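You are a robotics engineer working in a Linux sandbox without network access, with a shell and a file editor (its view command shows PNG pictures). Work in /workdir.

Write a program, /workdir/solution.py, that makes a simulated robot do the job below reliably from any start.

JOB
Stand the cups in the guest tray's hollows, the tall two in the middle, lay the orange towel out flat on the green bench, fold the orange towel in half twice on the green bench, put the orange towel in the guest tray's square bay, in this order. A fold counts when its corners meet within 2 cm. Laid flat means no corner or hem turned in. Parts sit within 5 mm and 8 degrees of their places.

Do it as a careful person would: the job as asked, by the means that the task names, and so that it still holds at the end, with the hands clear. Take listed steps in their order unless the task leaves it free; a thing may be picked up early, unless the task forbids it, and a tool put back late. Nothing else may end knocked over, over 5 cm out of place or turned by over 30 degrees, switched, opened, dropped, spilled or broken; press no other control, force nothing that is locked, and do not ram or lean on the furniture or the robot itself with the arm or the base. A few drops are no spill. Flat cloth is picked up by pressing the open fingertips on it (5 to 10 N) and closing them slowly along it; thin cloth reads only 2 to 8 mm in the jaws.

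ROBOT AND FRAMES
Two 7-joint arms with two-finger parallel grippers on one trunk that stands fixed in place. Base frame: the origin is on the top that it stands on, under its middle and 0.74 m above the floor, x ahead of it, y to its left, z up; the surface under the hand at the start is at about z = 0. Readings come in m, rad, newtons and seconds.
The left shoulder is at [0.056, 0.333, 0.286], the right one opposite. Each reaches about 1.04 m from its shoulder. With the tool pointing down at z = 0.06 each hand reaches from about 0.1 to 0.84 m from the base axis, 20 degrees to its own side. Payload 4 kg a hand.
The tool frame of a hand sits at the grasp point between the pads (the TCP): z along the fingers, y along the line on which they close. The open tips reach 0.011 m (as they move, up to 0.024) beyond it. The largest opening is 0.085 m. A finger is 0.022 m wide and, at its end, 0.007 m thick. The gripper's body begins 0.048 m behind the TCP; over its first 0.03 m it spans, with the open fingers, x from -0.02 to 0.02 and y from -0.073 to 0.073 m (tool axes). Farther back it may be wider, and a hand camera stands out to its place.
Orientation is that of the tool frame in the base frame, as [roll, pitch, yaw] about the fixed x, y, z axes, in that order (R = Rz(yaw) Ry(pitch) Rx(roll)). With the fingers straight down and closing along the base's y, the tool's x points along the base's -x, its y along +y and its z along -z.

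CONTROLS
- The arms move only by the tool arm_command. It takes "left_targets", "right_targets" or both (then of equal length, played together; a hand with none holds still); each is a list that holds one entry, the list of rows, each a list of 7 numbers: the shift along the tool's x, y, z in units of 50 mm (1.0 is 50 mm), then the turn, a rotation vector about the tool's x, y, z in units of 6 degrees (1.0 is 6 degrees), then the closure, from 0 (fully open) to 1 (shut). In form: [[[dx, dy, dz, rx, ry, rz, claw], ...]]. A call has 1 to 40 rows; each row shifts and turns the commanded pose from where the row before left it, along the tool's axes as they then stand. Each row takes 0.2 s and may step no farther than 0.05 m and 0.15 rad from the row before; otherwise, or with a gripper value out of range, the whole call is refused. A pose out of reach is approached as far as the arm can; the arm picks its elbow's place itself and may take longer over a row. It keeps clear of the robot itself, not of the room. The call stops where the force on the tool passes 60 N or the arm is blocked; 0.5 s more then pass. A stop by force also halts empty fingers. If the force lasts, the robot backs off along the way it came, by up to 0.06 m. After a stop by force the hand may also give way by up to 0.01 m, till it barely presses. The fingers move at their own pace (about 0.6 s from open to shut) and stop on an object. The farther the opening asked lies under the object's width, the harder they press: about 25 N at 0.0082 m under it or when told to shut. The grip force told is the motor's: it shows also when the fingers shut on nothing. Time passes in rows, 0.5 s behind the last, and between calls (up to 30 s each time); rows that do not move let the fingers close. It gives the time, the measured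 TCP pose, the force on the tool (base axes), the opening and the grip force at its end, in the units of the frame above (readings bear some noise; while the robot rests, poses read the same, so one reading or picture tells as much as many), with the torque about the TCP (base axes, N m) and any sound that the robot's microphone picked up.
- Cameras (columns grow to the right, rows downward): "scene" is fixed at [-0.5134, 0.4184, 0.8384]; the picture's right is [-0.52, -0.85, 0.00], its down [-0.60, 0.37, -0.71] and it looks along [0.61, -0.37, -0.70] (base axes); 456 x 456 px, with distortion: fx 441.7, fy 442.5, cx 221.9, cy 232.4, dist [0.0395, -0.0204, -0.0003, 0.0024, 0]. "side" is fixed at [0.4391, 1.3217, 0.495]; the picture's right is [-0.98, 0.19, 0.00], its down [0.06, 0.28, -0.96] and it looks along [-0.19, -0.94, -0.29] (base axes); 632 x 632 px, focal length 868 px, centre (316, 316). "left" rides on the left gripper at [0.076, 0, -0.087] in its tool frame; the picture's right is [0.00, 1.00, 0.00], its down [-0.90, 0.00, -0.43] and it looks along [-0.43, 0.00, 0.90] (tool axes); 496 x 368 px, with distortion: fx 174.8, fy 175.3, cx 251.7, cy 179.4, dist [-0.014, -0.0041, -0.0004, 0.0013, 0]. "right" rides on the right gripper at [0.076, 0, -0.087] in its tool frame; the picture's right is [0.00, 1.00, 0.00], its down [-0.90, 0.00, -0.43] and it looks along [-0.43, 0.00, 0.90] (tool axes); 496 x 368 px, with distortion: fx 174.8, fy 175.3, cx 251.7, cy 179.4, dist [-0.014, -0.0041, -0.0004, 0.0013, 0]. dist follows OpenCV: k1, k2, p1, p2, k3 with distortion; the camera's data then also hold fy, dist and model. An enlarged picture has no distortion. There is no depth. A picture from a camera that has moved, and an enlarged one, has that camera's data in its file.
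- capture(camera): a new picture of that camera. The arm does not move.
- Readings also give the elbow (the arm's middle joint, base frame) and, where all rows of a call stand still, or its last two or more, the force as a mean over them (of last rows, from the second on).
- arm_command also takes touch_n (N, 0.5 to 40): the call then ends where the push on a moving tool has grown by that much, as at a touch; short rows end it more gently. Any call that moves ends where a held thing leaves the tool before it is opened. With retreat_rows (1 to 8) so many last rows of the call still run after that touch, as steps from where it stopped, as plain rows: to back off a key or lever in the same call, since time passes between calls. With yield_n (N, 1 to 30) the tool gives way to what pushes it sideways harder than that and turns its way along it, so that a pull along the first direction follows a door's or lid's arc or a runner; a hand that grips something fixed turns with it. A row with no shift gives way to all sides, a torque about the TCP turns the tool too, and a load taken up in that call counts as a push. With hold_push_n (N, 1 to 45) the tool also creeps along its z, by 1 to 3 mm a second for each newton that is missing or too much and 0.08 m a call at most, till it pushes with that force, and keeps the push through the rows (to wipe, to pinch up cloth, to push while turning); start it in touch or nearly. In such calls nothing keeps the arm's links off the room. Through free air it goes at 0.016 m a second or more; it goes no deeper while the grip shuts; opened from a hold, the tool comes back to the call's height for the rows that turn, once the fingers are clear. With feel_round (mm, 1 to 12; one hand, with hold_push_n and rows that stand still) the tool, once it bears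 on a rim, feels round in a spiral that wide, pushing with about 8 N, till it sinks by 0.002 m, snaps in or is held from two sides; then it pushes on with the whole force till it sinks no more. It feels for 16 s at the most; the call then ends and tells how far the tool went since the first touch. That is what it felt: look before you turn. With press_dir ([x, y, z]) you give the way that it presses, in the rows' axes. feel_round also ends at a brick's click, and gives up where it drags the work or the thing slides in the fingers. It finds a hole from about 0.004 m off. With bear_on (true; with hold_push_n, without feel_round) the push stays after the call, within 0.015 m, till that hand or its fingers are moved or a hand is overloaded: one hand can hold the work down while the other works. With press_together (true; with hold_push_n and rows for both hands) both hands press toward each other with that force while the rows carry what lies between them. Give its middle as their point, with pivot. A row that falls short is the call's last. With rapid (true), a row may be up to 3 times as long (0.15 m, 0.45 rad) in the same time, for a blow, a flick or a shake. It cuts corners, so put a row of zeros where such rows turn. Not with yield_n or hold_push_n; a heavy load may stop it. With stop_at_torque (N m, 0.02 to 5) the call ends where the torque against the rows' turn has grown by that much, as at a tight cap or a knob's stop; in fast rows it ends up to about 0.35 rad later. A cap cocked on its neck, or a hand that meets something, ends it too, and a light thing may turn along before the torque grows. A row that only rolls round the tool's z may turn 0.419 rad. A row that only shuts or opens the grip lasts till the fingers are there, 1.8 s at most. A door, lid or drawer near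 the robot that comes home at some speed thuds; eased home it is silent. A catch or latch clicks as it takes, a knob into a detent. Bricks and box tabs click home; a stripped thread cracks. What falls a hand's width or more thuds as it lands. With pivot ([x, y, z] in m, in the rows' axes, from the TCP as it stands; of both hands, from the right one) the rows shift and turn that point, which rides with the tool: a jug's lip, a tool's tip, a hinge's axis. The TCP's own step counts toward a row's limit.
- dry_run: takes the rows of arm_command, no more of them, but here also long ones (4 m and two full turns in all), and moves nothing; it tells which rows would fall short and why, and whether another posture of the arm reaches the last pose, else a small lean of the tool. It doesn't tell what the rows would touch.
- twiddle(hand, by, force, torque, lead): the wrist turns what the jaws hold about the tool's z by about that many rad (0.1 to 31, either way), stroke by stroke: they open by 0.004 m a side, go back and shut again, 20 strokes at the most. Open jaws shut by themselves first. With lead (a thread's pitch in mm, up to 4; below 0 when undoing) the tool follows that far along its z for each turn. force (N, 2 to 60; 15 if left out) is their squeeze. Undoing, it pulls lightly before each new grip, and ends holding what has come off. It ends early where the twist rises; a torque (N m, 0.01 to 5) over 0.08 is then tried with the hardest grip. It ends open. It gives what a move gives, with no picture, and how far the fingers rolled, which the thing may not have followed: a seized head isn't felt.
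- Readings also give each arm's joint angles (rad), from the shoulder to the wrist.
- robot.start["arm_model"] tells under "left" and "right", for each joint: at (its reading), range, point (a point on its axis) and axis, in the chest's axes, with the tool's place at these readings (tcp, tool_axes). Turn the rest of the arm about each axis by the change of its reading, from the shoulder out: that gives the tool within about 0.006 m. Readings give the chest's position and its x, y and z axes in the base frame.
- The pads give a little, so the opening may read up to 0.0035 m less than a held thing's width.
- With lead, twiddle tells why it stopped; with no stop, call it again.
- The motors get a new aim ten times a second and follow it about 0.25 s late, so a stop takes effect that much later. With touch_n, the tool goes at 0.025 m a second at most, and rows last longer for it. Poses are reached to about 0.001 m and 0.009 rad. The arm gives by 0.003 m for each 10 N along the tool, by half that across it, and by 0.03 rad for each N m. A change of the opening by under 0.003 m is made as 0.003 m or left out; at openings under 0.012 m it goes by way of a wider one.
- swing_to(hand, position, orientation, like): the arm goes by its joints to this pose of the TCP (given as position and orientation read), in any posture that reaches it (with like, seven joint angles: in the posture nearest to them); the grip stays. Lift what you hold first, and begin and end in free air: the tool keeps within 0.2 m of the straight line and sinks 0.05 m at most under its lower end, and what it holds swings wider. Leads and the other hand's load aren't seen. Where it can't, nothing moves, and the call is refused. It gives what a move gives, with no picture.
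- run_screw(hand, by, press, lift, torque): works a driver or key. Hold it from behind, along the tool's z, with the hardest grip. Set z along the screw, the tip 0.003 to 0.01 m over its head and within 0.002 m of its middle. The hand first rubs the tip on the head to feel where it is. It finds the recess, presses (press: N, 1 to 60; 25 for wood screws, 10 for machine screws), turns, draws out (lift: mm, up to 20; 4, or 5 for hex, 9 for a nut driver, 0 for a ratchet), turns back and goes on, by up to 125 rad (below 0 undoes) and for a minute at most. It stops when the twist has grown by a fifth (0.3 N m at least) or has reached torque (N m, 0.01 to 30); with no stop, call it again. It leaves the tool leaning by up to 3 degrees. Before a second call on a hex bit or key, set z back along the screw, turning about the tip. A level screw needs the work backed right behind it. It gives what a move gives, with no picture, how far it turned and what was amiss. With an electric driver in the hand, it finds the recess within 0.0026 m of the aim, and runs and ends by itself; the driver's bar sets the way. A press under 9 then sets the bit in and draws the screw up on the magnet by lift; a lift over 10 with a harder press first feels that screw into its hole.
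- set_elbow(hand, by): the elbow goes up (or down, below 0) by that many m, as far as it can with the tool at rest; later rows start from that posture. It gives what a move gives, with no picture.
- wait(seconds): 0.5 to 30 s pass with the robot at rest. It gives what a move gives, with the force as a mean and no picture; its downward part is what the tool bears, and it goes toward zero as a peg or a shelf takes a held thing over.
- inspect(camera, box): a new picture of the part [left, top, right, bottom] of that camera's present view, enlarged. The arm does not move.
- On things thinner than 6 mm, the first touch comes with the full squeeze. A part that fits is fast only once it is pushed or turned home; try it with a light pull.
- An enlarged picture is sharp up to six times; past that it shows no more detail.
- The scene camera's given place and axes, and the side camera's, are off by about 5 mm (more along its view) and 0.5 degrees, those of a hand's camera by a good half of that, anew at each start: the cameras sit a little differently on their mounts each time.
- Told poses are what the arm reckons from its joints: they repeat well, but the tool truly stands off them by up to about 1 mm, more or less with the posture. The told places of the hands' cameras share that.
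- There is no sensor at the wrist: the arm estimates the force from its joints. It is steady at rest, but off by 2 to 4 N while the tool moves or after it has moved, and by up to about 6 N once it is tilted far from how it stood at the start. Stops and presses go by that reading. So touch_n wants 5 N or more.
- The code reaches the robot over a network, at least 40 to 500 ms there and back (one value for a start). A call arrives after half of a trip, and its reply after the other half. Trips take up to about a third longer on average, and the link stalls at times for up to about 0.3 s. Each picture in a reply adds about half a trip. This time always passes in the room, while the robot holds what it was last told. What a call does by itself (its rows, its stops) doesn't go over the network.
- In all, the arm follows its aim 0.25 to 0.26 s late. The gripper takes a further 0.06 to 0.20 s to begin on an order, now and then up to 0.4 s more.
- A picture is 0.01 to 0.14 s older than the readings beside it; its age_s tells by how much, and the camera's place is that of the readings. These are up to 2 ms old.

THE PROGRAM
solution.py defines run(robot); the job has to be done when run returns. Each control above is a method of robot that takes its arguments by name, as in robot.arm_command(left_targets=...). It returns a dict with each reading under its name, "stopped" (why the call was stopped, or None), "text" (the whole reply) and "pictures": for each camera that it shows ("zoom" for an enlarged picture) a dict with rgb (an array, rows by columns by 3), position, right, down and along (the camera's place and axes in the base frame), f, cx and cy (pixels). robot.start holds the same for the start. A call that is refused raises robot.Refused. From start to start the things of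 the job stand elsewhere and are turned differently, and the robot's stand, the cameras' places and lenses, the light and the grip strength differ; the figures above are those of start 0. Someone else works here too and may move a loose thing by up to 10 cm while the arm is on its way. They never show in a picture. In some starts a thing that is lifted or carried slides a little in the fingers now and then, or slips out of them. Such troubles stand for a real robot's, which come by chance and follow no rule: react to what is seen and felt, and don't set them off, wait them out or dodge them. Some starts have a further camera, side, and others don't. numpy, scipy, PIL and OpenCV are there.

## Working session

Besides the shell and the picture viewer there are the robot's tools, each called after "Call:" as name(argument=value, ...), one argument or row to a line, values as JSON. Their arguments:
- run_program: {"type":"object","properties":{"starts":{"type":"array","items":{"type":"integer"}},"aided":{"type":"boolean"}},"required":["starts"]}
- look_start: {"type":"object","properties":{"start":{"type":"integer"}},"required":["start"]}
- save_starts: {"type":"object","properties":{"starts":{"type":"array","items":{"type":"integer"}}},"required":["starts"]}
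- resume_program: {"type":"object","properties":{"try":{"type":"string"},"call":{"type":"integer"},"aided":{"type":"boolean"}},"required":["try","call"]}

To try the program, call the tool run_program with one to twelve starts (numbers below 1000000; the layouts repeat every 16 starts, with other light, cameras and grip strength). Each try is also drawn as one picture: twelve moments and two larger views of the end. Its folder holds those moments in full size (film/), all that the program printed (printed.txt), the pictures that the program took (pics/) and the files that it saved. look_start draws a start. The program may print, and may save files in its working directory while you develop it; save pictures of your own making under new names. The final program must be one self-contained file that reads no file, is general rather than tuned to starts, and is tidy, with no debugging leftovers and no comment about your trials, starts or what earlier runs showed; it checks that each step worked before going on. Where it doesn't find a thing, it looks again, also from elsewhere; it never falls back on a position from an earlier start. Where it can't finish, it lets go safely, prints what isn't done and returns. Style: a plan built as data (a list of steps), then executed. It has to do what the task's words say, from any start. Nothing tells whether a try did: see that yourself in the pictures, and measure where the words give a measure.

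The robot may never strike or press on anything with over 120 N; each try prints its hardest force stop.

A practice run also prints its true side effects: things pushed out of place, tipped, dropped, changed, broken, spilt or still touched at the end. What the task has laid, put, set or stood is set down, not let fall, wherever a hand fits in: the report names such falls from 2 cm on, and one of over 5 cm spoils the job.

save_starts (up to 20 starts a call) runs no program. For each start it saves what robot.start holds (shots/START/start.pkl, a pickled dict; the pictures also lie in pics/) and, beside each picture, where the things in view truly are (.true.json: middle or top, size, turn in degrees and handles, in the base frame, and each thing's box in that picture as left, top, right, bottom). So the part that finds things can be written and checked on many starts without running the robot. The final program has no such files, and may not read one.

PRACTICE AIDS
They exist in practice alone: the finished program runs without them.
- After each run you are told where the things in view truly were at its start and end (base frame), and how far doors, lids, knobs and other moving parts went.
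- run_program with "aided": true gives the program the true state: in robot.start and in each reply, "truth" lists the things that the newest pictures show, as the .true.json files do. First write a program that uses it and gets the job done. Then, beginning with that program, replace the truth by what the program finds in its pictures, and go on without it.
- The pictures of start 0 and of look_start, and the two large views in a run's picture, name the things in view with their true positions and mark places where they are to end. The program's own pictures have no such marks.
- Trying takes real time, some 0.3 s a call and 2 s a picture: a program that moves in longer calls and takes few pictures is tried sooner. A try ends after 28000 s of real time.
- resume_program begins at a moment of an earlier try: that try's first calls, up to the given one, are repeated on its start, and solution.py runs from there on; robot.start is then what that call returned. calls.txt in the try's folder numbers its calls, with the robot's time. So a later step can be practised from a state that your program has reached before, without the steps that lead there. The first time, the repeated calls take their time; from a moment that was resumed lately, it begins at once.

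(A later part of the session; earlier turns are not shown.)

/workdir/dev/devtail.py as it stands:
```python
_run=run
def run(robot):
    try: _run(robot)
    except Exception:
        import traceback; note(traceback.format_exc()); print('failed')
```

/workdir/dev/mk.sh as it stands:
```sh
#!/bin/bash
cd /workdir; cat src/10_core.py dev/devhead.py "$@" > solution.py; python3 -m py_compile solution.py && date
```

```bash
cd /workdir; wc -l src/*.py dev/*.py; cat dev/mk3.sh; cat src/10_core.py
```

```text
   473 src/10_core.py
   169 src/20_tray.py
    82 src/22_cups.py
   107 src/24_cupmove.py
   119 src/26_cupdo.py
   145 src/30_outline.py
    58 src/40_cloth.py
   210 src/45_spread.py
   110 src/50_fold.py
    95 src/60_plan.py
    36 dev/c1.py
     8 dev/callno.py
   329 dev/core_v1.py
    42 dev/devhead.py
     5 dev/devtail.py
    15 dev/e1.py
    59 dev/e10.py
    18 dev/e10head.py
    71 dev/e10lib.py
    18 dev/e11.py
     6 dev/e12.py
     9 dev/e13.py
     6 dev/e14.py
    30 dev/e14lib.py
     8 dev/e15.py
    32 dev/e15lib.py
    67 dev/e16.py
    13 dev/e17.py
    38 dev/e17lib.py
    20 dev/e18.py
    31 dev/e19.py
    13 dev/e2.py
    12 dev/e20.py
    18 dev/e3.py
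    26 dev/e4.py
    20 dev/e5.py
   107 dev/e6.py
    83 dev/e6lib.py
    39 dev/e7.py
   103 dev/e8.py
   112 dev/e9.py
    12 dev/f1.py
    31 dev/fake.py
     8 dev/fk.py
     7 dev/fk2.py
    16 dev/fk3.py
    12 dev/fk4.py
    82 dev/fold_midline.py
    16 dev/gapchk.py
     8 dev/kmont.py
    89 dev/lib0.py
    14 dev/mont.py
    15 dev/off1.py
    12 dev/off2.py
    13 dev/off3.py
    13 dev/off4.py
    11 dev/off5.py
    11 dev/pack.py
    12 dev/passes.py
     8 dev/pm.py
     9 dev/seq.py
    12 dev/slip.py
    22 dev/sum10.py
    18 dev/sum9.py
    12 dev/tail.py
    13 dev/tips.py
    14 dev/x1.py
    16 dev/xlib.py
  3468 total
#!/bin/bash
cd /workdir; dev/mk.sh src/[2-6]*.py "$@" dev/devtail.py; python3 -m pyflakes solution.py 2>/dev/null
"""Sets out a guest tray: cups into its hollows, the towel laid flat, folded twice and put in its bay."""
from dataclasses import dataclass, replace
from functools import cached_property, lru_cache
from itertools import permutations, product
from typing import Callable

import cv2
import numpy as np
from scipy import ndimage
from scipy.optimize import least_squares
from scipy.spatial.transform import Rotation

HANDS = ("left", "right")
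SIDE = {"left": 1.0, "right": -1.0}
OTHER = {"left": "right", "right": "left"}

# The robot (m, rad).
MAX_OPENING = 0.085
UPPER_ARM, FOREARM, WRIST_TO_TCP = 0.42, 0.314, 0.31
WRIST_RANGE = (0.272, 0.715)         # distance from shoulder to wrist at which an arm moves freely
TURN_RANGE = (0.15, 6.1)             # heading from the arm's own bearing, toward its own side
LEAST_BEND = 0.15                    # of the wrist; straighter, it may flip over
ELBOW_SWING = 0.45                   # twist of the forearm from which on the elbow counts as swung out
FAR_LIMIT = 0.64                     # beyond this x the hands keep as little of themselves as they can
LEANS = np.radians([0, 3, -3, 6, -6, 9, -9, 12, -12, 15, -15, 18, -18])
FINGERS_DOWN = np.diag([-1.0, 1.0, -1.0])
FINGER = np.array([(0.006, 0.003, back, 0.005) for back in (0.005, 0.015, 0.025, 0.035)]  # from the tip: x, out, back, radius
                  + [(0.005, 0.013, 0.044, 0.01), (0.005, 0.025, 0.052, 0.01), (0.013, 0.01, 0.057, 0.008)])
CAMERA_PLACE = np.array([0.076, 0.0, -0.087])
CAMERA_AXES = np.array([[0.0, 1.0, 0.0], [-0.9026, 0.0, -0.4305], [-0.4305, 0.0, 0.9026]]).T


class Trouble(Exception):
    """A move or a step that did not work out."""


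def unit(v):
    return np.asarray(v, float) / np.linalg.norm(v)


def dist(a, b):
    return float(np.linalg.norm(np.asarray(a) - np.asarray(b)))


def bearing(v):
    return float(np.arctan2(v[1], v[0]))


def toward(angle):
    return np.array([np.cos(angle), np.sin(angle)])


def leftward(v):
    return np.array([-v[1], v[0]])


def wrap(angle, period=2 * np.pi):
    return (angle + period / 2) % period - period / 2


def at_height(xy, z):
    xy = np.asarray(xy, float)
    return np.concatenate([xy, np.full(xy.shape[:-1] + (1,), z)], axis=-1)


def tip_reach(opening):
    """How far the fingertips stand beyond the TCP at this opening."""
    return 0.0238 - 0.0128 * (opening / MAX_OPENING) ** 3


def elbow_offset(wrist):
    """Where the raised elbow is, for a wrist at this offset from the shoulder."""
    reach = np.linalg.norm(wrist)
    along = (UPPER_ARM ** 2 - FOREARM ** 2 + reach ** 2) / (2 * reach)
    return along * wrist / reach + np.sqrt(max(UPPER_ARM ** 2 - along ** 2, 0)) * unit([0, 0, 1] - wrist * wrist[2] / reach ** 2)


# ---------------------------------------------------------------- moving

@dataclass(frozen=True)
class Pose:
    """A hand with its fingers down, by the place of its fingertips. The camera looks at them toward `heading` and
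    the jaws close across it; `lean` carries the wrist toward the heading and `roll` to the right of it."""
    xy: np.ndarray
    z: float
    heading: float = 0.0
    opening: float = MAX_OPENING
    lean: float = 0.0
    roll: float = 0.0

    @cached_property
    def axes(self):
        heading, lean, roll = (cv2.Rodrigues(turn)[0] for turn in np.diag(np.float64([self.roll, self.lean, self.heading]))[::-1])
        return heading @ lean @ roll @ FINGERS_DOWN

    @cached_property
    def position(self):
        """Where the TCP is."""
        return at_height(self.xy, self.z) - tip_reach(self.opening) * self.axes[:, 2]

    def but(self, **changes):
        return replace(self, **changes)

    def shifted(self, by=(0.0, 0.0), up=0.0):
        return replace(self, xy=self.xy + np.asarray(by), z=self.z + up)

    def drawn_back(self, z):
        """This pose, drawn back along the fingers till their tips are at height z."""
        return self.shifted(self.axes[:2, 2] * (z - self.z) / self.axes[2, 2], z - self.z)

    def turned(self, halves):
        """The same grip, with the hand turned by so many half turns."""
        sign = -1 if halves % 2 else 1
        return replace(self, heading=self.heading + halves * np.pi, lean=sign * self.lean, roll=sign * self.roll)

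    @cached_property
    def balls(self):
        """Balls (x, y, z, radius) that fill the hand behind its fingers, the camera and the wrist."""
        knuckle = 0.026 + 0.28 * self.opening
        balls = np.array([[0, knuckle, -0.065, 0.025], [0, -knuckle, -0.065, 0.025], [*CAMERA_PLACE, 0.03],
                          [0.05, 0.02, -0.145, 0.03], [0.05, -0.02, -0.145, 0.03], [-0.038, 0, -0.115, 0.022],
                          [0, 0, -0.11, 0.045],
                          [0, 0, -0.17, 0.048], [0, 0, -0.24, 0.052], [0, 0, -WRIST_TO_TCP, 0.06]])
        balls[:, :3] = self.position + balls[:, :3] @ self.axes.T
        return balls

    @cached_property
    def finger_balls(self):
        """Balls that fill the fingers."""
        balls = np.vstack([(FINGER + [0, self.opening / 2, 0, 0]) * [i, j, -1, 1] for i, j in product((1, -1), repeat=2)])
        balls[:, :3] = at_height(self.xy, self.z) + balls[:, :3] @ self.axes.T
        return balls

    def blend(self, other, f):
        return Pose(**{name: (1 - f) * getattr(self, name) + f * getattr(other, name) for name in self.__dataclass_fields__})


class Rig:
    """The robot's arms, and the left hand's camera."""

    def __init__(self, robot):
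        self.robot = robot
        self.state = dict(robot.start)
        chest = np.array(self.state["chest position"])
        self.shoulder = {h: np.array([0.06, 0.33 * SIDE[h], 0.0]) + chest for h in HANDS}
        self.lens = robot.start["pictures"].get("left")
        self.mount = np.zeros(6)
        self.aim, self.pose = {}, {}
        for h in HANDS:
            self._take_reading(h, min(self.width(h), MAX_OPENING))

    def measured(self, hand):
        return (np.array(self.state[hand + "_position"], float),
                Rotation.from_euler("xyz", self.state[hand + "_orientation"]).as_matrix())

    def width(self, hand):
        return self.state[hand + "_width"]

    def force(self, hand):
        return np.array(self.state[hand + "_force"], float)

    def read_pose(self, hand):
        return self._pose_at(hand, self.pose[hand].opening)

    def _pose_at(self, hand, opening):
        position, axes = self.measured(hand)
        heading, lean, roll = Rotation.from_matrix(axes @ FINGERS_DOWN).as_euler("ZYX")
        tips = position + tip_reach(opening) * axes[:, 2]
        wound = bearing(position - self.shoulder[hand]) + SIDE[hand] * (np.pi - self.state[hand + "_joint angles"][6])
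        return Pose(tips[:2], tips[2], wound + wrap(heading - wound), opening, lean, roll)

    def _take_reading(self, hand, opening):
        self.aim[hand], self.pose[hand] = self.measured(hand), self._pose_at(hand, opening)

    def wrist_offset(self, hand, pose):
        return pose.position - WRIST_TO_TCP * pose.axes[:, 2] - self.shoulder[hand]

    def wrist_turn(self, hand, pose):
        return SIDE[hand] * (pose.heading - bearing(self.wrist_offset(hand, pose)))

    def wrist_bend(self, hand, pose):
        """How far the fingers point inward from the line of the forearm."""
        out = self.wrist_offset(hand, pose)
        forearm, level = out - elbow_offset(out), unit([out[0], out[1], 0])
        return np.arctan2(forearm @ level, -forearm[2]) - np.arctan2(pose.axes[:, 2] @ level, -pose.axes[2, 2])

    def reaches(self, hand, pose):
        return (WRIST_RANGE[0] - 1e-6 <= np.linalg.norm(self.wrist_offset(hand, pose)) <= WRIST_RANGE[1] + 1e-6
                and TURN_RANGE[0] <= self.wrist_turn(hand, pose) <= TURN_RANGE[1] and self.wrist_bend(hand, pose) > LEAST_BEND)

    def leaned(self, hand, pose):
        """This pose with the least lean at which the arm reaches it, or None."""
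        tries = (pose.but(lean=pose.lean + lean) for lean in LEANS)
        return next((p for p in tries if self.reaches(hand, p)), None)

    def arm_balls(self, hand, pose):
        """Balls that fill the hand and the forearm."""
        out = self.wrist_offset(hand, pose)
        forearm = self.shoulder[hand] + np.linspace(out, elbow_offset(out), 7)[1:]
        return np.vstack([pose.balls, at_height(forearm, 0.052)])

    def gap(self, ways):
        """The least room between the two arms as they go through their poses together."""
        pairs = ((self.arm_balls("left", p), self.arm_balls("right", q)) for p, q in zip(ways["left"], ways["right"]))
        return min((np.linalg.norm(a[:, None, :3] - b[:, :3], axis=-1) - a[:, 3:] - b[:, 3]).min() for a, b in pairs)

    def fits(self, hand, way):
        """Each way to turn these poses by half turns and lean them so that the arm reaches them all, with its cost."""
        for halves in range(-3, 4):
            poses = [p.turned(halves) for p in way]
            if all(-0.5 < self.wrist_turn(hand, p) < 7 for p in poses):
                poses = [self.leaned(hand, p) for p in poses]
                if all(poses):
                    far_side = max((p.balls[:, 0] + p.balls[:, 3]).max() for p in poses) - FAR_LIMIT
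                    yield (max(abs(p.lean) for p in poses) + 20 * max(far_side, 0)
                           + 0.02 * abs(poses[0].heading - self.pose[hand].heading)), poses

    def fit(self, hand, way):
        """The easiest of these, or None."""
        return min(self.fits(hand, way), key=lambda fit: fit[0], default=(None, None))[1]

    def easiest_pair(self, choices, join=lambda ways: ways):
        """Of each hand's (cost, poses), the cheapest two that keep the arms apart, or None.
        `join` adapts the two ways to each other."""
        pairs = sorted(product(choices["left"], choices["right"]), key=lambda pair: pair[0][0] + pair[1][0])
        for room in (0.02, 0.006):
            for left, right in pairs[:40 if room > 0.01 else 300]:
                ways = join({"left": left[1], "right": right[1]})
                if self.gap(ways) > room:
                    return ways
        return None

    def fit_all(self, ways):
        """These ways of one or both hands, fitted to the arms."""
        if len(ways) == 2:
            fitted = self.easiest_pair({h: list(self.fits(h, way)) for h, way in ways.items()})
        else:
            fitted = {h: self.fit(h, way) for h, way in ways.items()}
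        if not (fitted and all(fitted.values())):
            raise Trouble("the hands do not get there")
        return fitted

    def _poses(self, ways, step):
        poses = {h: [self.pose[h]] for h in ways}
        for goals in zip(*ways.values()):
            legs = [(poses[h][-1], goal) for h, goal in zip(ways, goals)]
            count = max(max(dist(a.position, b.position) / step,
                            dist((a.heading, a.lean, a.roll), (b.heading, b.lean, b.roll)) / 0.125) for a, b in legs)
            count = max(1, int(np.ceil(count - 1e-6)))
            for h, (a, b) in zip(ways, legs):
                poses[h] += [a.blend(b, (i + 1) / count) for i in range(count)]
        return {h: p[1:] for h, p in poses.items()}

    def _rows(self, hand, poses):
        position, axes = self.aim[hand]
        rows = []
        for pose in poses:
            shift = axes.T @ (pose.position - position) / 0.05
            turn = Rotation.from_matrix(axes.T @ pose.axes).as_rotvec() / np.radians(6)
            claw = np.clip(1 - pose.opening / MAX_OPENING, 0, 1)
            rows.append([float(v) for v in (*shift, *turn, claw)])
            position, axes = pose.position, pose.axes
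        return [rows]

    def call(self, control, **arguments):
        try:
            reply = getattr(self.robot, control)(**arguments)
        except self.robot.Refused as refusal:
            raise Trouble(f"{control} was refused ({refusal})")
        self.state.update(reply)
        note_reply(self, control, reply)  # DEV
        return reply

    def move(self, ways, step=0.04, pressing=False, **options):
        """Take each hand through its list of poses, together. Returns True where a touch or a lost
        load ended the move early; raises Trouble where an arm was blocked or fell short."""
        poses = self._poses(ways, step)
        for first in range(0, len(next(iter(poses.values()))), 40):
            part = {h: p[first:first + 40] for h, p in poses.items()}
            reply = self.call("arm_command", **{h + "_targets": self._rows(h, p) for h, p in part.items()}, **options)
            astray = max(dist(self.measured(h)[0], p[-1].position) for h, p in part.items()) > 0.012
            for h, p in part.items():
                if reply["stopped"] or astray:
                    self._take_reading(h, p[-1].opening)
                else:
                    self._arrive(h, p[-1], 0.0 if pressing else 0.5)
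            if reply["stopped"] and "blocked" not in reply["stopped"]:
                return True
            if reply["stopped"] or astray:
                raise Trouble("an arm did not get to its pose")
        return False

    def _arrive(self, hand, goal, share):
        """Keep track of the pose that the robot aims at, which the next rows start from."""
        position, axes = self.measured(hand)
        lag = Rotation.from_matrix(goal.axes.T @ axes).as_rotvec()
        self.aim[hand] = (goal.position + share * (position - goal.position),
                          goal.axes @ Rotation.from_rotvec(share * lag).as_matrix())
        self.pose[hand] = goal

    def go(self, hand, *poses, **options):
        return self.move({hand: list(poses)}, **options)

    def within_reach(self, hand, pose):
        """This pose, shifted toward the shoulder or away from it as far as the arm needs."""
        out = self.wrist_offset(hand, pose)
        limits = np.sqrt(np.maximum(np.square(WRIST_RANGE) - out[2] ** 2, 0))
        return pose.shifted(unit(out[:2]) * np.clip(np.hypot(*out[:2]), *limits) - out[:2])

    def upright(self, hand, pose):
        """This pose without its lean, under the same place of the wrist."""
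        return pose.but(xy=(self.shoulder[hand] + self.wrist_offset(hand, pose))[:2], lean=0.0, roll=0.0)

    def round_shoulder(self, hand, start, end, f, wider=0.0):
        """The pose at share f of the way from start to end, with the wrist on a curve round the shoulder."""
        a, b = (self.wrist_offset(hand, p)[:2] for p in (start, end))
        out = (1 - f) * np.hypot(*a) + f * np.hypot(*b) + wider * np.sin(np.pi * f)
        pose = start.blend(end, f)
        wrist = out * toward((1 - f) * bearing(a) + f * bearing(b))
        return self.within_reach(hand, pose.shifted(wrist - self.wrist_offset(hand, pose)[:2]))

    def travel(self, goals, height=0.11):
        """Take the hands to these poses, upright and over everything on the bench."""
        ways = {}
        for h, goal in goals.items():
            start, end = (p.but(z=max(p.z, height)) for p in (self.pose[h], goal))
            way = [self.round_shoulder(h, start, end, f) for f in np.linspace(0, 1, 6)]
            if abs(end.heading - start.heading) > 1:
                way[1:-1] = [self.within_reach(h, self.upright(h, p)) for p in way[1:-1]]
            ways[h] = way + [goal]
        self.move(ways, step=0.042)
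        for h in goals:
            self.raise_elbow(h)

    def raise_elbow(self, hand):
        """Bring the elbow back over the arm if it has swung out."""
        if abs(self.state[hand + "_joint angles"][4]) > ELBOW_SWING:
            self.call("set_elbow", hand=hand, by=0.3)
            self._take_reading(hand, self.pose[hand].opening)

    def parked(self, hand, heading):
        return Pose(np.array([0.38, 0.48 * SIDE[hand]]), 0.22, SIDE[hand] * np.clip(SIDE[hand] * heading, 0.7, 6.3))

    def park(self, hand):
        goal = self.parked(hand, self.pose[hand].heading)
        if dist(self.pose[hand].position, goal.position) > 0.01:
            self.travel({hand: goal})

    def approach(self, goals):
        """Travel so that the hands do their turning while they are well apart."""
        self.park("right")
        if "right" not in goals:
            return self.travel(goals)
        left = goals.get("left", self.parked("left", self.pose["left"].heading))
        self.travel({"left": left, "right": self.parked("right", goals["right"].heading)})
        self.travel({"right": goals["right"]})

    def unwind(self, hand):
        """Bring the arm to the posture that all moves reckon with: shoulder forward, elbow up."""
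        angles = self.state[hand + "_joint angles"]
        if angles[1] < -0.3 or angles[5] < 0 or max(abs(angles[2]), abs(angles[4])) > 2.2:
            angle = np.clip(bearing(self.wrist_offset(hand, self.pose[hand])), -0.6, 0.6)
            ready = Pose(self.shoulder[hand][:2] + 0.38 * toward(angle), 0.3, angle + SIDE[hand] * 1.0)
            self.call("swing_to", hand=hand, position=ready.position.tolist(), like=[-angle, 0.4, 0, 1.5, 0, 1.3, np.pi - 1.0],
                      orientation=Rotation.from_matrix(ready.axes).as_euler("xyz").tolist())
            self._take_reading(hand, self.pose[hand].opening)

    def look_from(self, xy, z, turn=None):
        """Hold the left hand open over this place, or as near as it gets. `turn` is its heading from the arm's bearing."""
        if turn is None:
            turn = np.clip(self.wrist_turn("left", self.pose["left"]), 0.3, 5.9)
        self.park("right")
        self.unwind("left")
        self.travel({"left": self.within_reach("left", Pose(np.asarray(xy), z, bearing(xy - self.shoulder["left"][:2]) + turn))})

    def picture(self):
        return Picture(self.call("capture", camera="left")["pictures"]["left"], self.mount)

    def close_up(self, points):
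        """An enlarged picture that holds these points."""
        self.lens = self.lens or self.picture().data
        position, axes = self.measured("left")
        seen = (points - position - axes @ CAMERA_PLACE) @ axes @ CAMERA_AXES
        pixels = [self.lens["cx"], self.lens["cy"]] + self.lens["f"] * seen[:, :2] / np.maximum(seen[:, 2:], 0.02)
        size = np.array(self.lens["rgb"].shape[1::-1])
        low = np.clip(pixels.min(0), 0, size - 40)
        high = np.clip(pixels.max(0), low + 40, size)
        return Picture(self.call("inspect", camera="left", box=[int(v) for v in (*low, *high)])["pictures"]["zoom"], self.mount)


# ---------------------------------------------------------------- pictures

class Picture:
    """A picture with its camera. `mount` corrects the camera's told place (m) and axes (rad)."""

    def __init__(self, data, mount=None):
        self.data = data
        self.rgb = np.asarray(data["rgb"], np.float32)
        self.axes = np.stack([data["right"], data["down"], data["along"]], axis=1).astype(float)
        self.position = np.array(data["position"], float)
        if mount is not None:
            self.position = self.position + self.axes @ mount[:3]
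            self.axes = self.axes @ Rotation.from_rotvec(mount[3:]).as_matrix()
        self.focal = np.array([data["f"], data.get("fy", data["f"])])
        self.centre = np.array([data["cx"], data["cy"]])

    def project(self, points):
        seen = (points - self.position) @ self.axes
        depth = np.maximum(seen[..., 2], 1e-3)
        x, y = np.clip(seen[..., 0] / depth, -2, 2), np.clip(seen[..., 1] / depth, -2, 2)
        if self.data.get("dist") is not None:
            k1, k2, p1, p2, k3 = self.data["dist"]
            r2 = x * x + y * y
            k = 1 + r2 * (k1 + r2 * (k2 + r2 * k3))
            x, y = (x * k + 2 * p1 * x * y + p2 * (r2 + 2 * x * x), y * k + p1 * (r2 + 2 * y * y) + 2 * p2 * x * y)
        return self.centre + self.focal * np.stack([x, y], axis=-1)

    def on_plane(self, pixels, z):
        """Where pixels of an enlarged picture lie at height z."""
        rays = at_height((pixels - self.centre) / self.focal, 1.0) @ self.axes.T
        return (self.position + rays * ((z - self.position[2]) / rays[..., 2])[..., None])[..., :2]

    def sample(self, points):
        """The colours at a grid of points, and which of these are in the picture."""
        pixels = self.project(points).astype(np.float32)
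        inside = np.all((pixels >= 1) & (pixels <= np.array(self.rgb.shape[1::-1]) - 2), axis=-1)
        colours = cv2.remap(self.rgb, pixels[..., 0], pixels[..., 1], cv2.INTER_LINEAR, borderMode=cv2.BORDER_REPLICATE)
        return colours, inside


def redness(rgb):
    return np.log((rgb[..., 0] + 3) / (rgb[..., 1] + 3))


def yellowness(rgb):
    return np.log((rgb[..., 1] + 3) / (rgb[..., 2] + 3))


class TopView:
    """A picture laid out on the plane at height z: rows run along x, columns along y."""

    def __init__(self, picture, centre, half, z, cell=0.001):
        self.picture, self.cell = picture, cell
        self.origin = np.asarray(centre, float) - half
        counts = np.round(2 * np.broadcast_to(half, 2) / cell).astype(int) + 1
        self.grid = self.origin + cell * np.stack(np.indices(counts), axis=-1)
        self.rgb, self.seen = picture.sample(at_height(self.grid, z))
        smooth = cv2.GaussianBlur(self.rgb, (0, 0), 0.8)
        red, yellow = redness(smooth), yellowness(smooth)
        green = self.seen & (red < 0.08) & (red > -0.25) & (yellow - red > 0.13)
        self.bench = np.median(smooth[green], axis=0) if green.sum() > 200 else np.array([130.0, 140.0, 118.0])
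        self.red = red - redness(self.bench)
        self.yellow = yellow - yellowness(self.bench)

    def place(self, cells):
        return self.origin + self.cell * np.asarray(cells, float)

    def value(self, field, xy):
        cells = (np.asarray(xy) - self.origin) / self.cell
        return ndimage.map_coordinates(np.asarray(field, np.float32), np.moveaxis(cells, -1, 0), order=1)


def square(centre, half, z):
    return at_height(centre + half * np.array([[1, 1], [1, -1], [-1, -1], [-1, 1]]), z)


def disc(radius):
    return cv2.getStructuringElement(cv2.MORPH_ELLIPSE, (2 * radius + 1, 2 * radius + 1))


def opened(mask, radius):
    return cv2.morphologyEx(mask.astype(np.uint8), cv2.MORPH_OPEN, disc(radius)) > 0
```

```bash
cd /workdir; cat src/40_cloth.py src/45_spread.py
```

```text
# ---------------------------------------------------------------- handling cloth

LAYER = 0.0012                       # thickness of one layer of the towel
PRESS = 0.003                        # how far under the touch the fingertips aim, for about 6 N
CLOSING = 0.007                      # how far the jaws close in one row of a pinch


def together(ways, index):
    return {h: way[index] for h, way in ways.items()}


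def press_on(rig, poses, layers, depth):
    """Bring the fingertips down on so many layers of cloth; gives the poses that press `depth` under the touch."""
    rig.approach({h: p.but(z=0.1) for h, p in poses.items()})
    rig.move({h: [p.but(z=layers * LAYER + above) for above in (0.018, 0.006, -0.0027)] for h, p in poses.items()}, pressing=True)
    return {h: p.but(z=rig.read_pose(h).z - depth) for h, p in poses.items()}


def pinch(rig, grips, stays, layers=1, depth=PRESS, closing=CLOSING):
    """Press the open fingertips on the cloth and close them along it; gives the hands that then hold it.
    `stays` points to the finger that stays in place, or is zero where both move."""
    rows = round(max(p.opening for p in grips.values()) / closing)
    ways = {}
    for h, start in press_on(rig, grips, layers, depth).items():
        shut = start.shifted(stays[h] * start.opening / 2).but(opening=0.0)
        ways[h] = ([start.blend(shut, f) for f in np.linspace(0, 1, rows + 1)]
                   + [shut.shifted(up=up) for up in (depth, depth + 0.002, 0.01, 0.025)])
    rig.move(ways)
    note('HELD', [rig.width(h) for h in grips]); show(rig, 'pinched')  # DEV
    return [h for h in grips if holds(rig, h, layers)]


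def holds(rig, hand, layers=1):
    return rig.width(hand) > LAYER * (layers - 0.6)


def smooth_out(rig, openings, stays, layers=1):
    """Let go with the fingertips pressed on the cloth, which draws the pinched ridge flat."""
    rows = max(4, round(max(openings.values()) / 0.009))
    ways = {}
    for h, opening in openings.items():
        shut = rig.pose[h].but(z=layers * LAYER - 0.0012)
        apart = shut.shifted(-stays[h] * opening / 2).but(opening=opening)
        ways[h] = [shut.blend(apart, f) for f in np.linspace(0, 1, rows + 1)] + [apart.shifted(up=up) for up in (0.002, 0.02, 0.08)]
    rig.move(ways)
    show(rig, 'released')  # DEV


def inner_fingers(grips):
    """For each hand, the way to its finger that is nearer to the other hand."""
    middle = np.mean([p.xy for p in grips.values()], axis=0)
    across = {h: leftward(toward(p.heading)) for h, p in grips.items()}
    return {h: across[h] * np.sign(across[h] @ (middle - p.xy)) for h, p in grips.items()}


def both_fingers(grips):
    return {h: np.zeros(2) for h in grips}

# ---------------------------------------------------------------- laying the towel flat

PINCH = 0.035                        # opening of the jaws for a pinch of one layer
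HANG = 0.305                         # height from which the towel hangs free by an edge
HANG_BY_CORNER = 0.41
LAYING = ((0.0, 0.275), (0.02, 0.254), (0.085, 0.236), (0.135, 0.19), (0.305, 0.016), (0.325, 0.006))  # run, height


def spots_near(outline, index, heading):
    """Grips near a tip of the outline that have cloth under and between both fingers, with their costs."""
    pad = np.array(list(product((-0.009, -0.003, 0.003, 0.009), (PINCH / 2 + 0.002, PINCH / 2 + 0.008))))
    between = np.array(list(product((-0.009, 0, 0.009), np.linspace(-PINCH / 2, PINCH / 2, 7))))
    offsets = 0.003 * np.array(list(product(range(-18, 19), repeat=2)))
    places = outline.line[index] + offsets[np.argsort(np.linalg.norm(offsets, axis=1))]
    spots = []
    for turn in np.radians(range(-60, 61, 15)):
        axes = np.array([toward(heading + turn), leftward(toward(heading + turn))])
        covered = [outline.cover(places[:, None] + part @ axes) for part in (between, pad, -pad)]
        good = places[(covered[0] > 0.95) & (covered[1] > 0.7) & (covered[2] > 0.7)]
        spots += [(dist(place, outline.line[index]) + 0.006 * abs(turn), Pose(place, 0.0, heading + turn, PINCH))
                  for place in good[:81:40]]
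    return sorted(spots, key=lambda spot: spot[0])


@dataclass
class Edge:
    """An edge of the towel to lift it by: the outline's points at its ends, by hand."""
    outline: Outline
    ends: dict
    inward: np.ndarray
    clean: bool

    @property
    def middle(self):
        return self.outline.line[list(self.ends.values())].mean(axis=0)

    @property
    def along(self):
        return unit(self.outline.line[self.ends["left"]] - self.outline.line[self.ends["right"]])

    @property
    def heading(self):
        return bearing(self.along) - np.pi / 2

    @property
    def onward(self):
        """Whether the edge gets laid away from the robot (1) or toward it (-1), so that the same face stays up."""
        return -np.sign(self.inward @ toward(self.heading))

    def spots(self, hand):
        if not self.clean:
            return spots_near(self.outline, self.ends[hand], self.heading)
        end, along = self.outline.line[self.ends[hand]], -SIDE[hand] * self.along
        return [(deeper, Pose(end + (0.032 + deeper) * along + (0.012 + deeper / 2) * self.inward, 0.0, self.heading, PINCH))
                for deeper in (0.0, 0.009, 0.018)]

    def way(self, hand, grip, centre):
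        """The poses of one hand: pinch, turn the edge square to the robot, hang, lay down."""
        half = dist(*self.outline.line[list(self.ends.values())]) / 2 - 0.04
        start = centre - [0.2 if self.onward > 0 else -0.165, 0]
        across = leftward(toward(grip.heading))
        shut = grip.shifted(-SIDE[hand] * np.sign(across @ self.along) * across * PINCH / 2).but(opening=0.0)
        turning = [Pose((1 - f) * self.middle + f * start + SIDE[hand] * half * leftward(toward((1 - f) * self.heading)),
                        0.11 + f * (HANG - 0.11), grip.heading - f * self.heading, 0.0, (1 - f) * grip.lean)
                   for f in np.linspace(0, 1, 4)]
        return [grip, shut] + turning + [turning[-1].shifted([self.onward * run, 0]).but(z=z) for run, z in LAYING]


@dataclass
class Laid:
    """What the hands know of the edge that they laid down last."""
    middle: np.ndarray
    onward: float
    trusted: bool                    # it was a single hem, and laying it once more is worth a try

    def is_same(self, edge):
        return dist(edge.middle, self.middle) < 0.06


def likely_edges(outline, laid):
    """The outline's edges, those first that most likely are one hem from corner to corner."""
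    edges = []
    for cost, first, last in rank_edges(outline):
        a, b = outline.line[first], outline.line[last]
        ends = dict(zip(("right", "left"), sorted((first, last), key=lambda i: bearing(outline.line[i] + [0.1, 0]))))
        edge = Edge(outline, ends, leftward(unit(b - a)), cost < 0.012 and dist(a, b) > 0.25)
        if laid and laid.is_same(edge):
            cost += -0.01 if laid.trusted else 0.04
        edges.append((cost, edge))
    return [edge for _, edge in sorted(edges, key=lambda pair: pair[0])]


def held_apart(ways, span):
    """These ways, with the hands so far apart from the lift on."""
    middles = [(p.xy + q.xy) / 2 for p, q in zip(*ways.values())]
    return {h: way[:2] + [p.but(xy=m + span / 2 * unit(p.xy - m)) for p, m in zip(way[2:], middles[2:])] for h, way in ways.items()}


def plan_spread(rig, edge, centre, allowed):
    """The cheapest pair of ways for this edge that keeps the arms apart, or None."""
    choices = {h: [] for h in HANDS}
    for h in HANDS:
        spots = [spot for spot in edge.spots(h) if allowed(spot[1])][:4]
        for (cost, grip), lean in product(spots, (0, 0.12, -0.12)):
            choices[h] += [(cost + 0.04 * effort, way) for effort, way in rig.fits(h, edge.way(h, grip.but(lean=lean), centre))]
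    slack = 0.006 if edge.clean else 0.0
    return rig.easiest_pair(choices, lambda ways: held_apart(ways, dist(ways["left"][1].xy, ways["right"][1].xy) + slack))


def spread(job, edge, ways):
    """Lift the towel by both ends of an edge, draw that edge taut and lay the towel down, dragging it out."""
    rig, grips = job.rig, together(ways, 0)
    holding = pinch(rig, grips, inner_fingers(grips))
    if len(holding) < 2:
        job.missed += [grips[h].xy for h in HANDS if h not in holding]
        return smooth_out(rig, {h: 0.04 for h in HANDS}, inner_fingers(grips))
    hem = edge.clean and max(rig.width(h) for h in HANDS) < 2.3 * LAYER
    job.towel_left = job.work, 0.2
    again = job.laid is not None and job.laid.is_same(edge)
    job.missed, job.laid = [], Laid((ways["left"][-1].xy + ways["right"][-1].xy) / 2, edge.onward, hem and not again)
    rig.move({h: way[2:6] for h, way in ways.items()}, step=0.035)
    show(rig, 'hang')  # DEV
    if not edge.clean and all(holds(rig, h) for h in HANDS):
        rig.move({h: way[5:6] for h, way in held_apart(ways, 0.29).items()}, step=0.003, touch_n=6)
        ways = held_apart(ways, dist(rig.pose["left"].xy, rig.pose["right"].xy) - 0.002)
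        note('SPAN', dist(rig.pose["left"].xy, rig.pose["right"].xy))  # DEV
    holding = [h for h in HANDS if holds(rig, h)]
    if len(holding) == 2:
        rig.move({h: way[6:] for h, way in ways.items()}, step=0.025)
        smooth_out(rig, {h: PINCH for h in HANDS}, inner_fingers(rig.pose))
    elif holding:
        job.laid = None
        rig.park(OTHER[holding[0]])
        rig.go(holding[0], *held_apart(ways, 0.001)[holding[0]][6:], step=0.025)
        smooth_out(rig, {holding[0]: PINCH}, both_fingers(holding))


def hang_out(job, tips):
    """Lift the towel by its top layer at one of these tips, so that it falls open, and lay it down at length."""
    rig, towel = job.rig, job.towel
    start = job.work - [0.23, 0]
    for index, hand in product(tips, ("right", "left")):
        outward = -towel.inward(index)
        spots = [spot for _, spot in spots_near(towel, index, bearing(outward) + np.pi / 2) if job.allows(spot)]
        if not spots:
            continue
        grip = spots[0].but(opening=PINCH - 0.004)
        shut = grip.but(opening=0.0)
        hanging = shut.but(xy=start, z=HANG_BY_CORNER, heading=grip.heading - wrap(bearing(outward)))
        laying = ((0.02, 0.36), (0.08, 0.32), (0.36, 0.016), (0.38, 0.006))
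        way = rig.fit(hand, [grip, shut.but(z=0.2), shut.blend(hanging, 0.5).but(xy=job.work, z=0.36), hanging]
                      + [hanging.shifted([run, 0]).but(z=z) for run, z in laying])
        if way:
            break
    else:
        raise Trouble("no hand gets to a corner of the towel")
    if pinch(rig, {hand: way[0]}, both_fingers([hand])):
        job.missed, job.laid, job.open_corner, job.towel_left = [], None, None, (job.work, 0.22)
        rig.go(hand, *way[1:], step=0.03)
    else:
        job.missed.append(grip.xy)
    smooth_out(rig, {hand: PINCH}, both_fingers([hand]))


def free_corner(job, corner):
    """Lift a corner that is turned in till it springs open, lay it down outward and stroke it flat."""
    rig, inward = job.rig, unit(job.towel.centre - corner)
    grip = Pose(corner + 0.04 * inward, 0.0, bearing(inward), PINCH)
    way = [grip] + [grip.shifted(run * inward).but(z=z, opening=0.0) for run, z in (
        (0.0, 0.04), (0.004, 0.022), (0.024, 0.003), (-0.012, 0.002), (-0.06, 0.002))]
    fits = [(cost, h, poses) for h in HANDS for cost, poses in rig.fits(h, way)]
    if not fits:
        raise Trouble("no hand gets to the towel's corner")
    _, hand, way = min(fits, key=lambda fit: fit[0] + 0.05 * (fit[1] == "right"))
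    if pinch(rig, {hand: way[0]}, both_fingers([hand])):
        rig.go(hand, *way[1:-1], step=0.008)
    smooth_out(rig, {hand: PINCH}, both_fingers([hand]))
    rig.go(hand, way[1].but(z=0.03), way[1].but(z=0.003), way[-1], way[-1].but(z=0.05), step=0.012)


def lies_flat(job):
    """Whether the towel shows its full square. The more it has been handled, the more waviness is let pass."""
    towel, slack = job.towel, min(max(job.passes - 4, 0) / 5, 1.0)
    return (towel.area > 0.0715 - 0.001 * slack and towel.lacks.max() < 0.009 + 0.004 * slack
            and towel.sides.min() > 0.26 - 0.008 * slack)


def flatten(job):
    """One go at the towel: free a corner if no more is amiss, else spread it by an edge, else shake it out by a corner."""
    towel, job.folds = job.towel, 0
    job.passes += 1
    job.idle = 0 if towel.area > job.most_seen + 0.003 else job.idle + 1
    job.most_seen = max(job.most_seen, towel.area)
    if towel.area > 0.0705 and 0.009 < towel.lacks.max() < 0.032 and job.freed < 2:
        job.freed, job.idle = job.freed + 1, 0
        note('FREE')  # DEV
        return free_corner(job, towel.corners[towel.lacks.argmax()])
    job.freed = 0
    if towel.area > 0.024 or job.open_corner is None:
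        for edge in likely_edges(towel, job.laid) if job.idle < 3 or job.missed else []:
            ways = plan_spread(job.rig, edge, job.work, job.allows)
            if ways:
                job.open_corner = None
                seen_plan(job, edge, ways)  # DEV
                return spread(job, edge, ways)
    sharpness = towel.angles(14) if job.open_corner is None else np.linalg.norm(towel.line - job.open_corner, axis=1)
    job.most_seen = 0.0
    note('HANGOUT')  # DEV
    hang_out(job, sorted(towel.tips(), key=lambda index: sharpness[index]))
```

```bash
cd /workdir; cat src/50_fold.py src/60_plan.py
```

```text
# ---------------------------------------------------------------- folding the towel

AHEAD, LEFT = np.eye(2)
BITE = 0.036                         # how far inside a hem the finger that pins the cloth comes down
CLEAR = 0.014                        # how far outside it the finger that sweeps it up does
ARC = 0.057                          # how high a hem rises over the ends of its way
FOLDING = ((0.2, 0.132), (0.17, 0.116), (0.12, 0.102), (0.06, 0.054), (0.02, 0.02), (0.0, 0.012))  # run to go, height


def from_side(quad, way):
    """The quad's corners, starting with those of the side that faces this way."""
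    return np.roll(quad, -np.argmax((quad + np.roll(quad, -1, 0)) @ way), 0)


def hem_grip(point, inward, layers):
    """Open jaws astride a hem, one finger on the cloth and the other, a little lower, on the bench."""
    opening = BITE + CLEAR
    return Pose(point + inward * (BITE - opening / 2), 0.0, bearing(inward) + np.pi / 2, opening, roll=-layers * 0.001 / opening)


def let_fall(rig, hands, way, wipe, opening=0.03):
    """Open the jaws, and wipe what they held over toward `way` with the finger that is behind it."""
    apart = {h: rig.pose[h].shifted(way * 0.003).but(opening=opening) for h in hands}
    rig.move({h: [rig.pose[h].blend(p, 0.5), p, p, p.shifted(way * wipe, 0.004), p.shifted(way * wipe).but(z=0.06),
                  p.shifted(way * wipe).but(z=0.11)] for h, p in apart.items()}, step=0.015)


def fold_once(job):
    """Both hands lift the middle line till the halves hang side by side, and lay them down together."""
    rig, way = job.rig, AHEAD * (job.laid.onward if job.laid else -1)
    a, b, c, d = from_side(job.towel.quad, -LEFT)
    ends = {"right": (a + b) / 2, "left": (c + d) / 2}
    line = unit(ends["left"] - ends["right"])
    back = leftward(line) * np.sign(leftward(line) @ -way)
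    crease, ways = job.work + 0.065 * way, {}
    for h in HANDS:
        grip = Pose(ends[h] - SIDE[h] * 0.02 * line + 0.004 * back, 0.0, bearing(line), 0.036)
        last = Pose(crease + SIDE[h] * (dist(*ends.values()) / 2 - 0.02) * LEFT, 0.0, np.pi / 2, 0.0)
        laying = [last.shifted(-way * run).but(z=z) for run, z in FOLDING]
        ways[h] = [grip, grip.but(opening=0.0).blend(laying[0], 0.3).but(z=0.08)] + laying + [laying[-1].shifted(0.04 * way)]
    ways = rig.fit_all(ways)
    if len(pinch(rig, together(ways, 0), both_fingers(HANDS))) < 2:
        return smooth_out(rig, {h: 0.04 for h in HANDS}, both_fingers(HANDS))
    job.folds, job.laid, job.towel_left = 1, Laid(crease, way[0], False), (job.work, 0.18)
    rig.move({h: poses[1:3] for h, poses in ways.items()}, step=0.025)
    rig.move({h: poses[3:-1] for h, poses in ways.items()}, step=0.02)
    let_fall(rig, ways, way, 0.035)


def fold_again(job):
    """The left hand turns the strip's end that is near the tray over onto its far end, like a page."""
    rig, share = job.rig, 0.5 + 0.1 * job.laid.onward
    a, b, c, d = from_side(job.towel.quad, LEFT)
    inward, outward = leftward(unit(b - a)), leftward(unit(c - d))
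    grip = hem_grip(a + share * (b - a), inward, 2)
    start = grip.shifted(inward * grip.opening / 2).but(z=0.02, opening=0.0)
    end = Pose((c + d) / 2 + (share - 0.5) * dist(a, b) * unit(c - d) - outward * (BITE + 0.01), 0.016,
               grip.heading + wrap(bearing(outward) - bearing(inward)), 0.0)
    arc = [start.blend(end, (1 - np.cos(t)) / 2).shifted(up=ARC * np.sin(t)) for t in np.linspace(0, np.pi, 17)[1:]]
    stroke = [end.shifted(outward * run).but(z=z) for run, z in ((-0.035, 0.08), (-0.035, 0.03), (-0.035, 0.012), (0.04, 0.009), (0.04, 0.08))]
    way = rig.fit_all({"left": [grip] + arc + stroke})["left"]
    if not pinch(rig, {"left": way[0]}, {"left": inward}, 2):
        rig.go("left", rig.pose["left"].but(z=0.01))
        return let_fall(rig, ["left"], -inward, 0.03)
    job.folds, job.open_corner = 2, c if job.laid.onward > 0 else d
    job.towel_left = (a + b + 3 * c + 3 * d) / 8, 0.14
    rig.go("left", *way[1:-len(stroke)], step=0.02)
    gaps(rig, 'laid')  # DEV
    let_fall(rig, ["left"], 0 * outward, 0.0)
    rig.go("left", *way[-len(stroke):], step=0.015)


def carry_to_bay(job):
    """Take the packet by its fold and draw it over the tray's rim into the bay."""
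    rig, quad = job.rig, job.towel.quad
    way = max(TRAY_SIDES @ job.tray.axes, key=lambda side: side @ LEFT)
    a, b, c, d = from_side(quad, way)
    inward = leftward(unit(b - a))
    grip = hem_grip((a + b) / 2, inward, 4)
    lifted = grip.shifted(inward * grip.opening / 2 + 0.02 * way).but(z=0.045, opening=0.0, roll=0.0)
    end = Pose(job.tray.bay + way * (dist(a + b, c + d) / 4 - 0.029), 0.021, grip.heading + wrap(bearing(-way) - bearing(inward)), 0.0)
    poses = rig.fit_all({"left": [grip, lifted] + [end.shifted(-way * run).but(z=z) for run, z in (
        (0.2, 0.055), (0.08, 0.05), (0.02, 0.027), (0, 0.021))]})["left"]
    if not pinch(rig, {"left": poses[0]}, {"left": inward}, 4):
        rig.go("left", rig.pose["left"].but(z=0.012))
        return let_fall(rig, ["left"], -inward, 0.02)
    job.towel_left = job.tray.bay, 0.14
    gaps(rig, 'pinched')  # DEV
    rig.go("left", *poses[1:], step=0.02)
    gaps(rig, 'laid')  # DEV
    let_fall(rig, ["left"], way, 0.02, 0.026)


def has_size(towel, length, width, over):
    """Whether the outline is a rectangle of this size, none of whose sides is more than `over` too long."""
    excess = np.sort(np.linalg.norm(towel.quad - np.roll(towel.quad, 1, 0), axis=1)) - [width, width, length, length]
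    return excess.min() > -0.016 and excess.max() < over


def folded_once(job):
    return job.folds == 1 and has_size(job.towel, TOWEL_SIDE, TOWEL_SIDE / 2, 0.03)


def folded_twice(job):
    return job.folds == 2 and has_size(job.towel, TOWEL_SIDE / 2, TOWEL_SIDE / 2, 0.03)


def lies_in_bay(job):
    return folded_twice(job) and job.tray.in_bay(job.towel.line, 0.0).all()

# ---------------------------------------------------------------- the plan

class Job:
    """The robot, and what it knows of the things."""

    def __init__(self, robot):
        self.rig = Rig(robot)
        self.tray = None
        self.seated, self.loose = [], []
        self.towel = None            # its outline at the last look
        self.towel_left = None       # middle and half size of the square that it was left in
        self.folds = 0
        self.laid = None
        self.open_corner = None      # where the corners of the folded towel meet
        self.missed = []             # places where a pinch caught nothing
        self.passes = self.idle = self.freed = 0
        self.most_seen = 0.0

    @property
    def work(self):
        """The place on the bench, beside the tray, where the towel is laid out."""
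        return np.array([min(0.43, self.tray.centre[0] + 0.04), min(0.0, self.tray.centre[1] - 0.31)])

    def allows(self, grip):
        return not self.tray.covers(grip.xy, 0.03) and all(dist(grip.xy, place) > 0.009 for place in self.missed)


@dataclass(frozen=True)
class Step:
    name: str
    look: Callable                   # takes in the things
    done: Callable                   # whether they are as the step is to leave them
    act: Callable                    # makes one attempt
    tries: int
    ready: Callable = None           # whether an attempt can start from them; if not, the towel is laid flat anew


LAY_FLAT = Step("lay the towel flat", look_at_towel, lies_flat, flatten, 14)
PLAN = [
    Step("stand the cups in the tray", look_at_cups, lambda job: len(job.seated) == len(HOLLOWS), seat_a_cup, 12),
    LAY_FLAT,
    Step("fold the towel in half", look_at_towel, folded_once, fold_once, 3, lambda job: job.folds == 0 and lies_flat(job)),
    Step("fold it in half again", look_at_towel, folded_twice, fold_again, 3, folded_once),
    Step("put it in the tray's bay", look_at_towel, lies_in_bay, carry_to_bay, 3, folded_twice),
]
RESTARTS = 0


def recover(rig):
    """After a move that went wrong: open the hands, raise them and bring the arms to their usual posture."""
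    for h in HANDS:
        try:
            apart = rig.pose[h].but(opening=min(rig.width(h) + 0.016, MAX_OPENING))
            if apart.z < HOVER - 0.005:
                rig.go(h, apart, apart, apart, apart.drawn_back(HOVER))
            rig.unwind(h)
        except Trouble as trouble:
            print(f"clearing the {h} hand: {trouble}")


def carry_out(job, step, seen):
    """Look and act till the step is done; tells whether it is. `seen` says that the last look still holds."""
    for tries_left in range(step.tries, -1, -1):
        try:
            if not seen:
                step.look(job)
            seen = False
            if step.done(job):
                return True
            if not tries_left or step.ready and not step.ready(job):
                return False
            step.act(job)
        except Trouble as trouble:
            print(f"{step.name}: {trouble}")
            note('TROUBLE', step.name, trouble)  # DEV
            recover(job.rig)
    return False


def run(robot):
    job = Job(robot)
    recover(job.rig)
    index, restarts, last = 0, RESTARTS, None
    while index < len(PLAN):
        step = PLAN[index]
        if carry_out(job, step, seen=last is not None and last.look is step.look):
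            note('DONE', step.name)  # DEV
            index, last = index + 1, step
        elif step.ready and restarts:
            index, restarts, last = PLAN.index(LAY_FLAT), restarts - 1, None
        else:
            break
    recover(job.rig)
    print("not done: " + "; ".join(step.name for step in PLAN[index:]) if index < len(PLAN) else "done")
```

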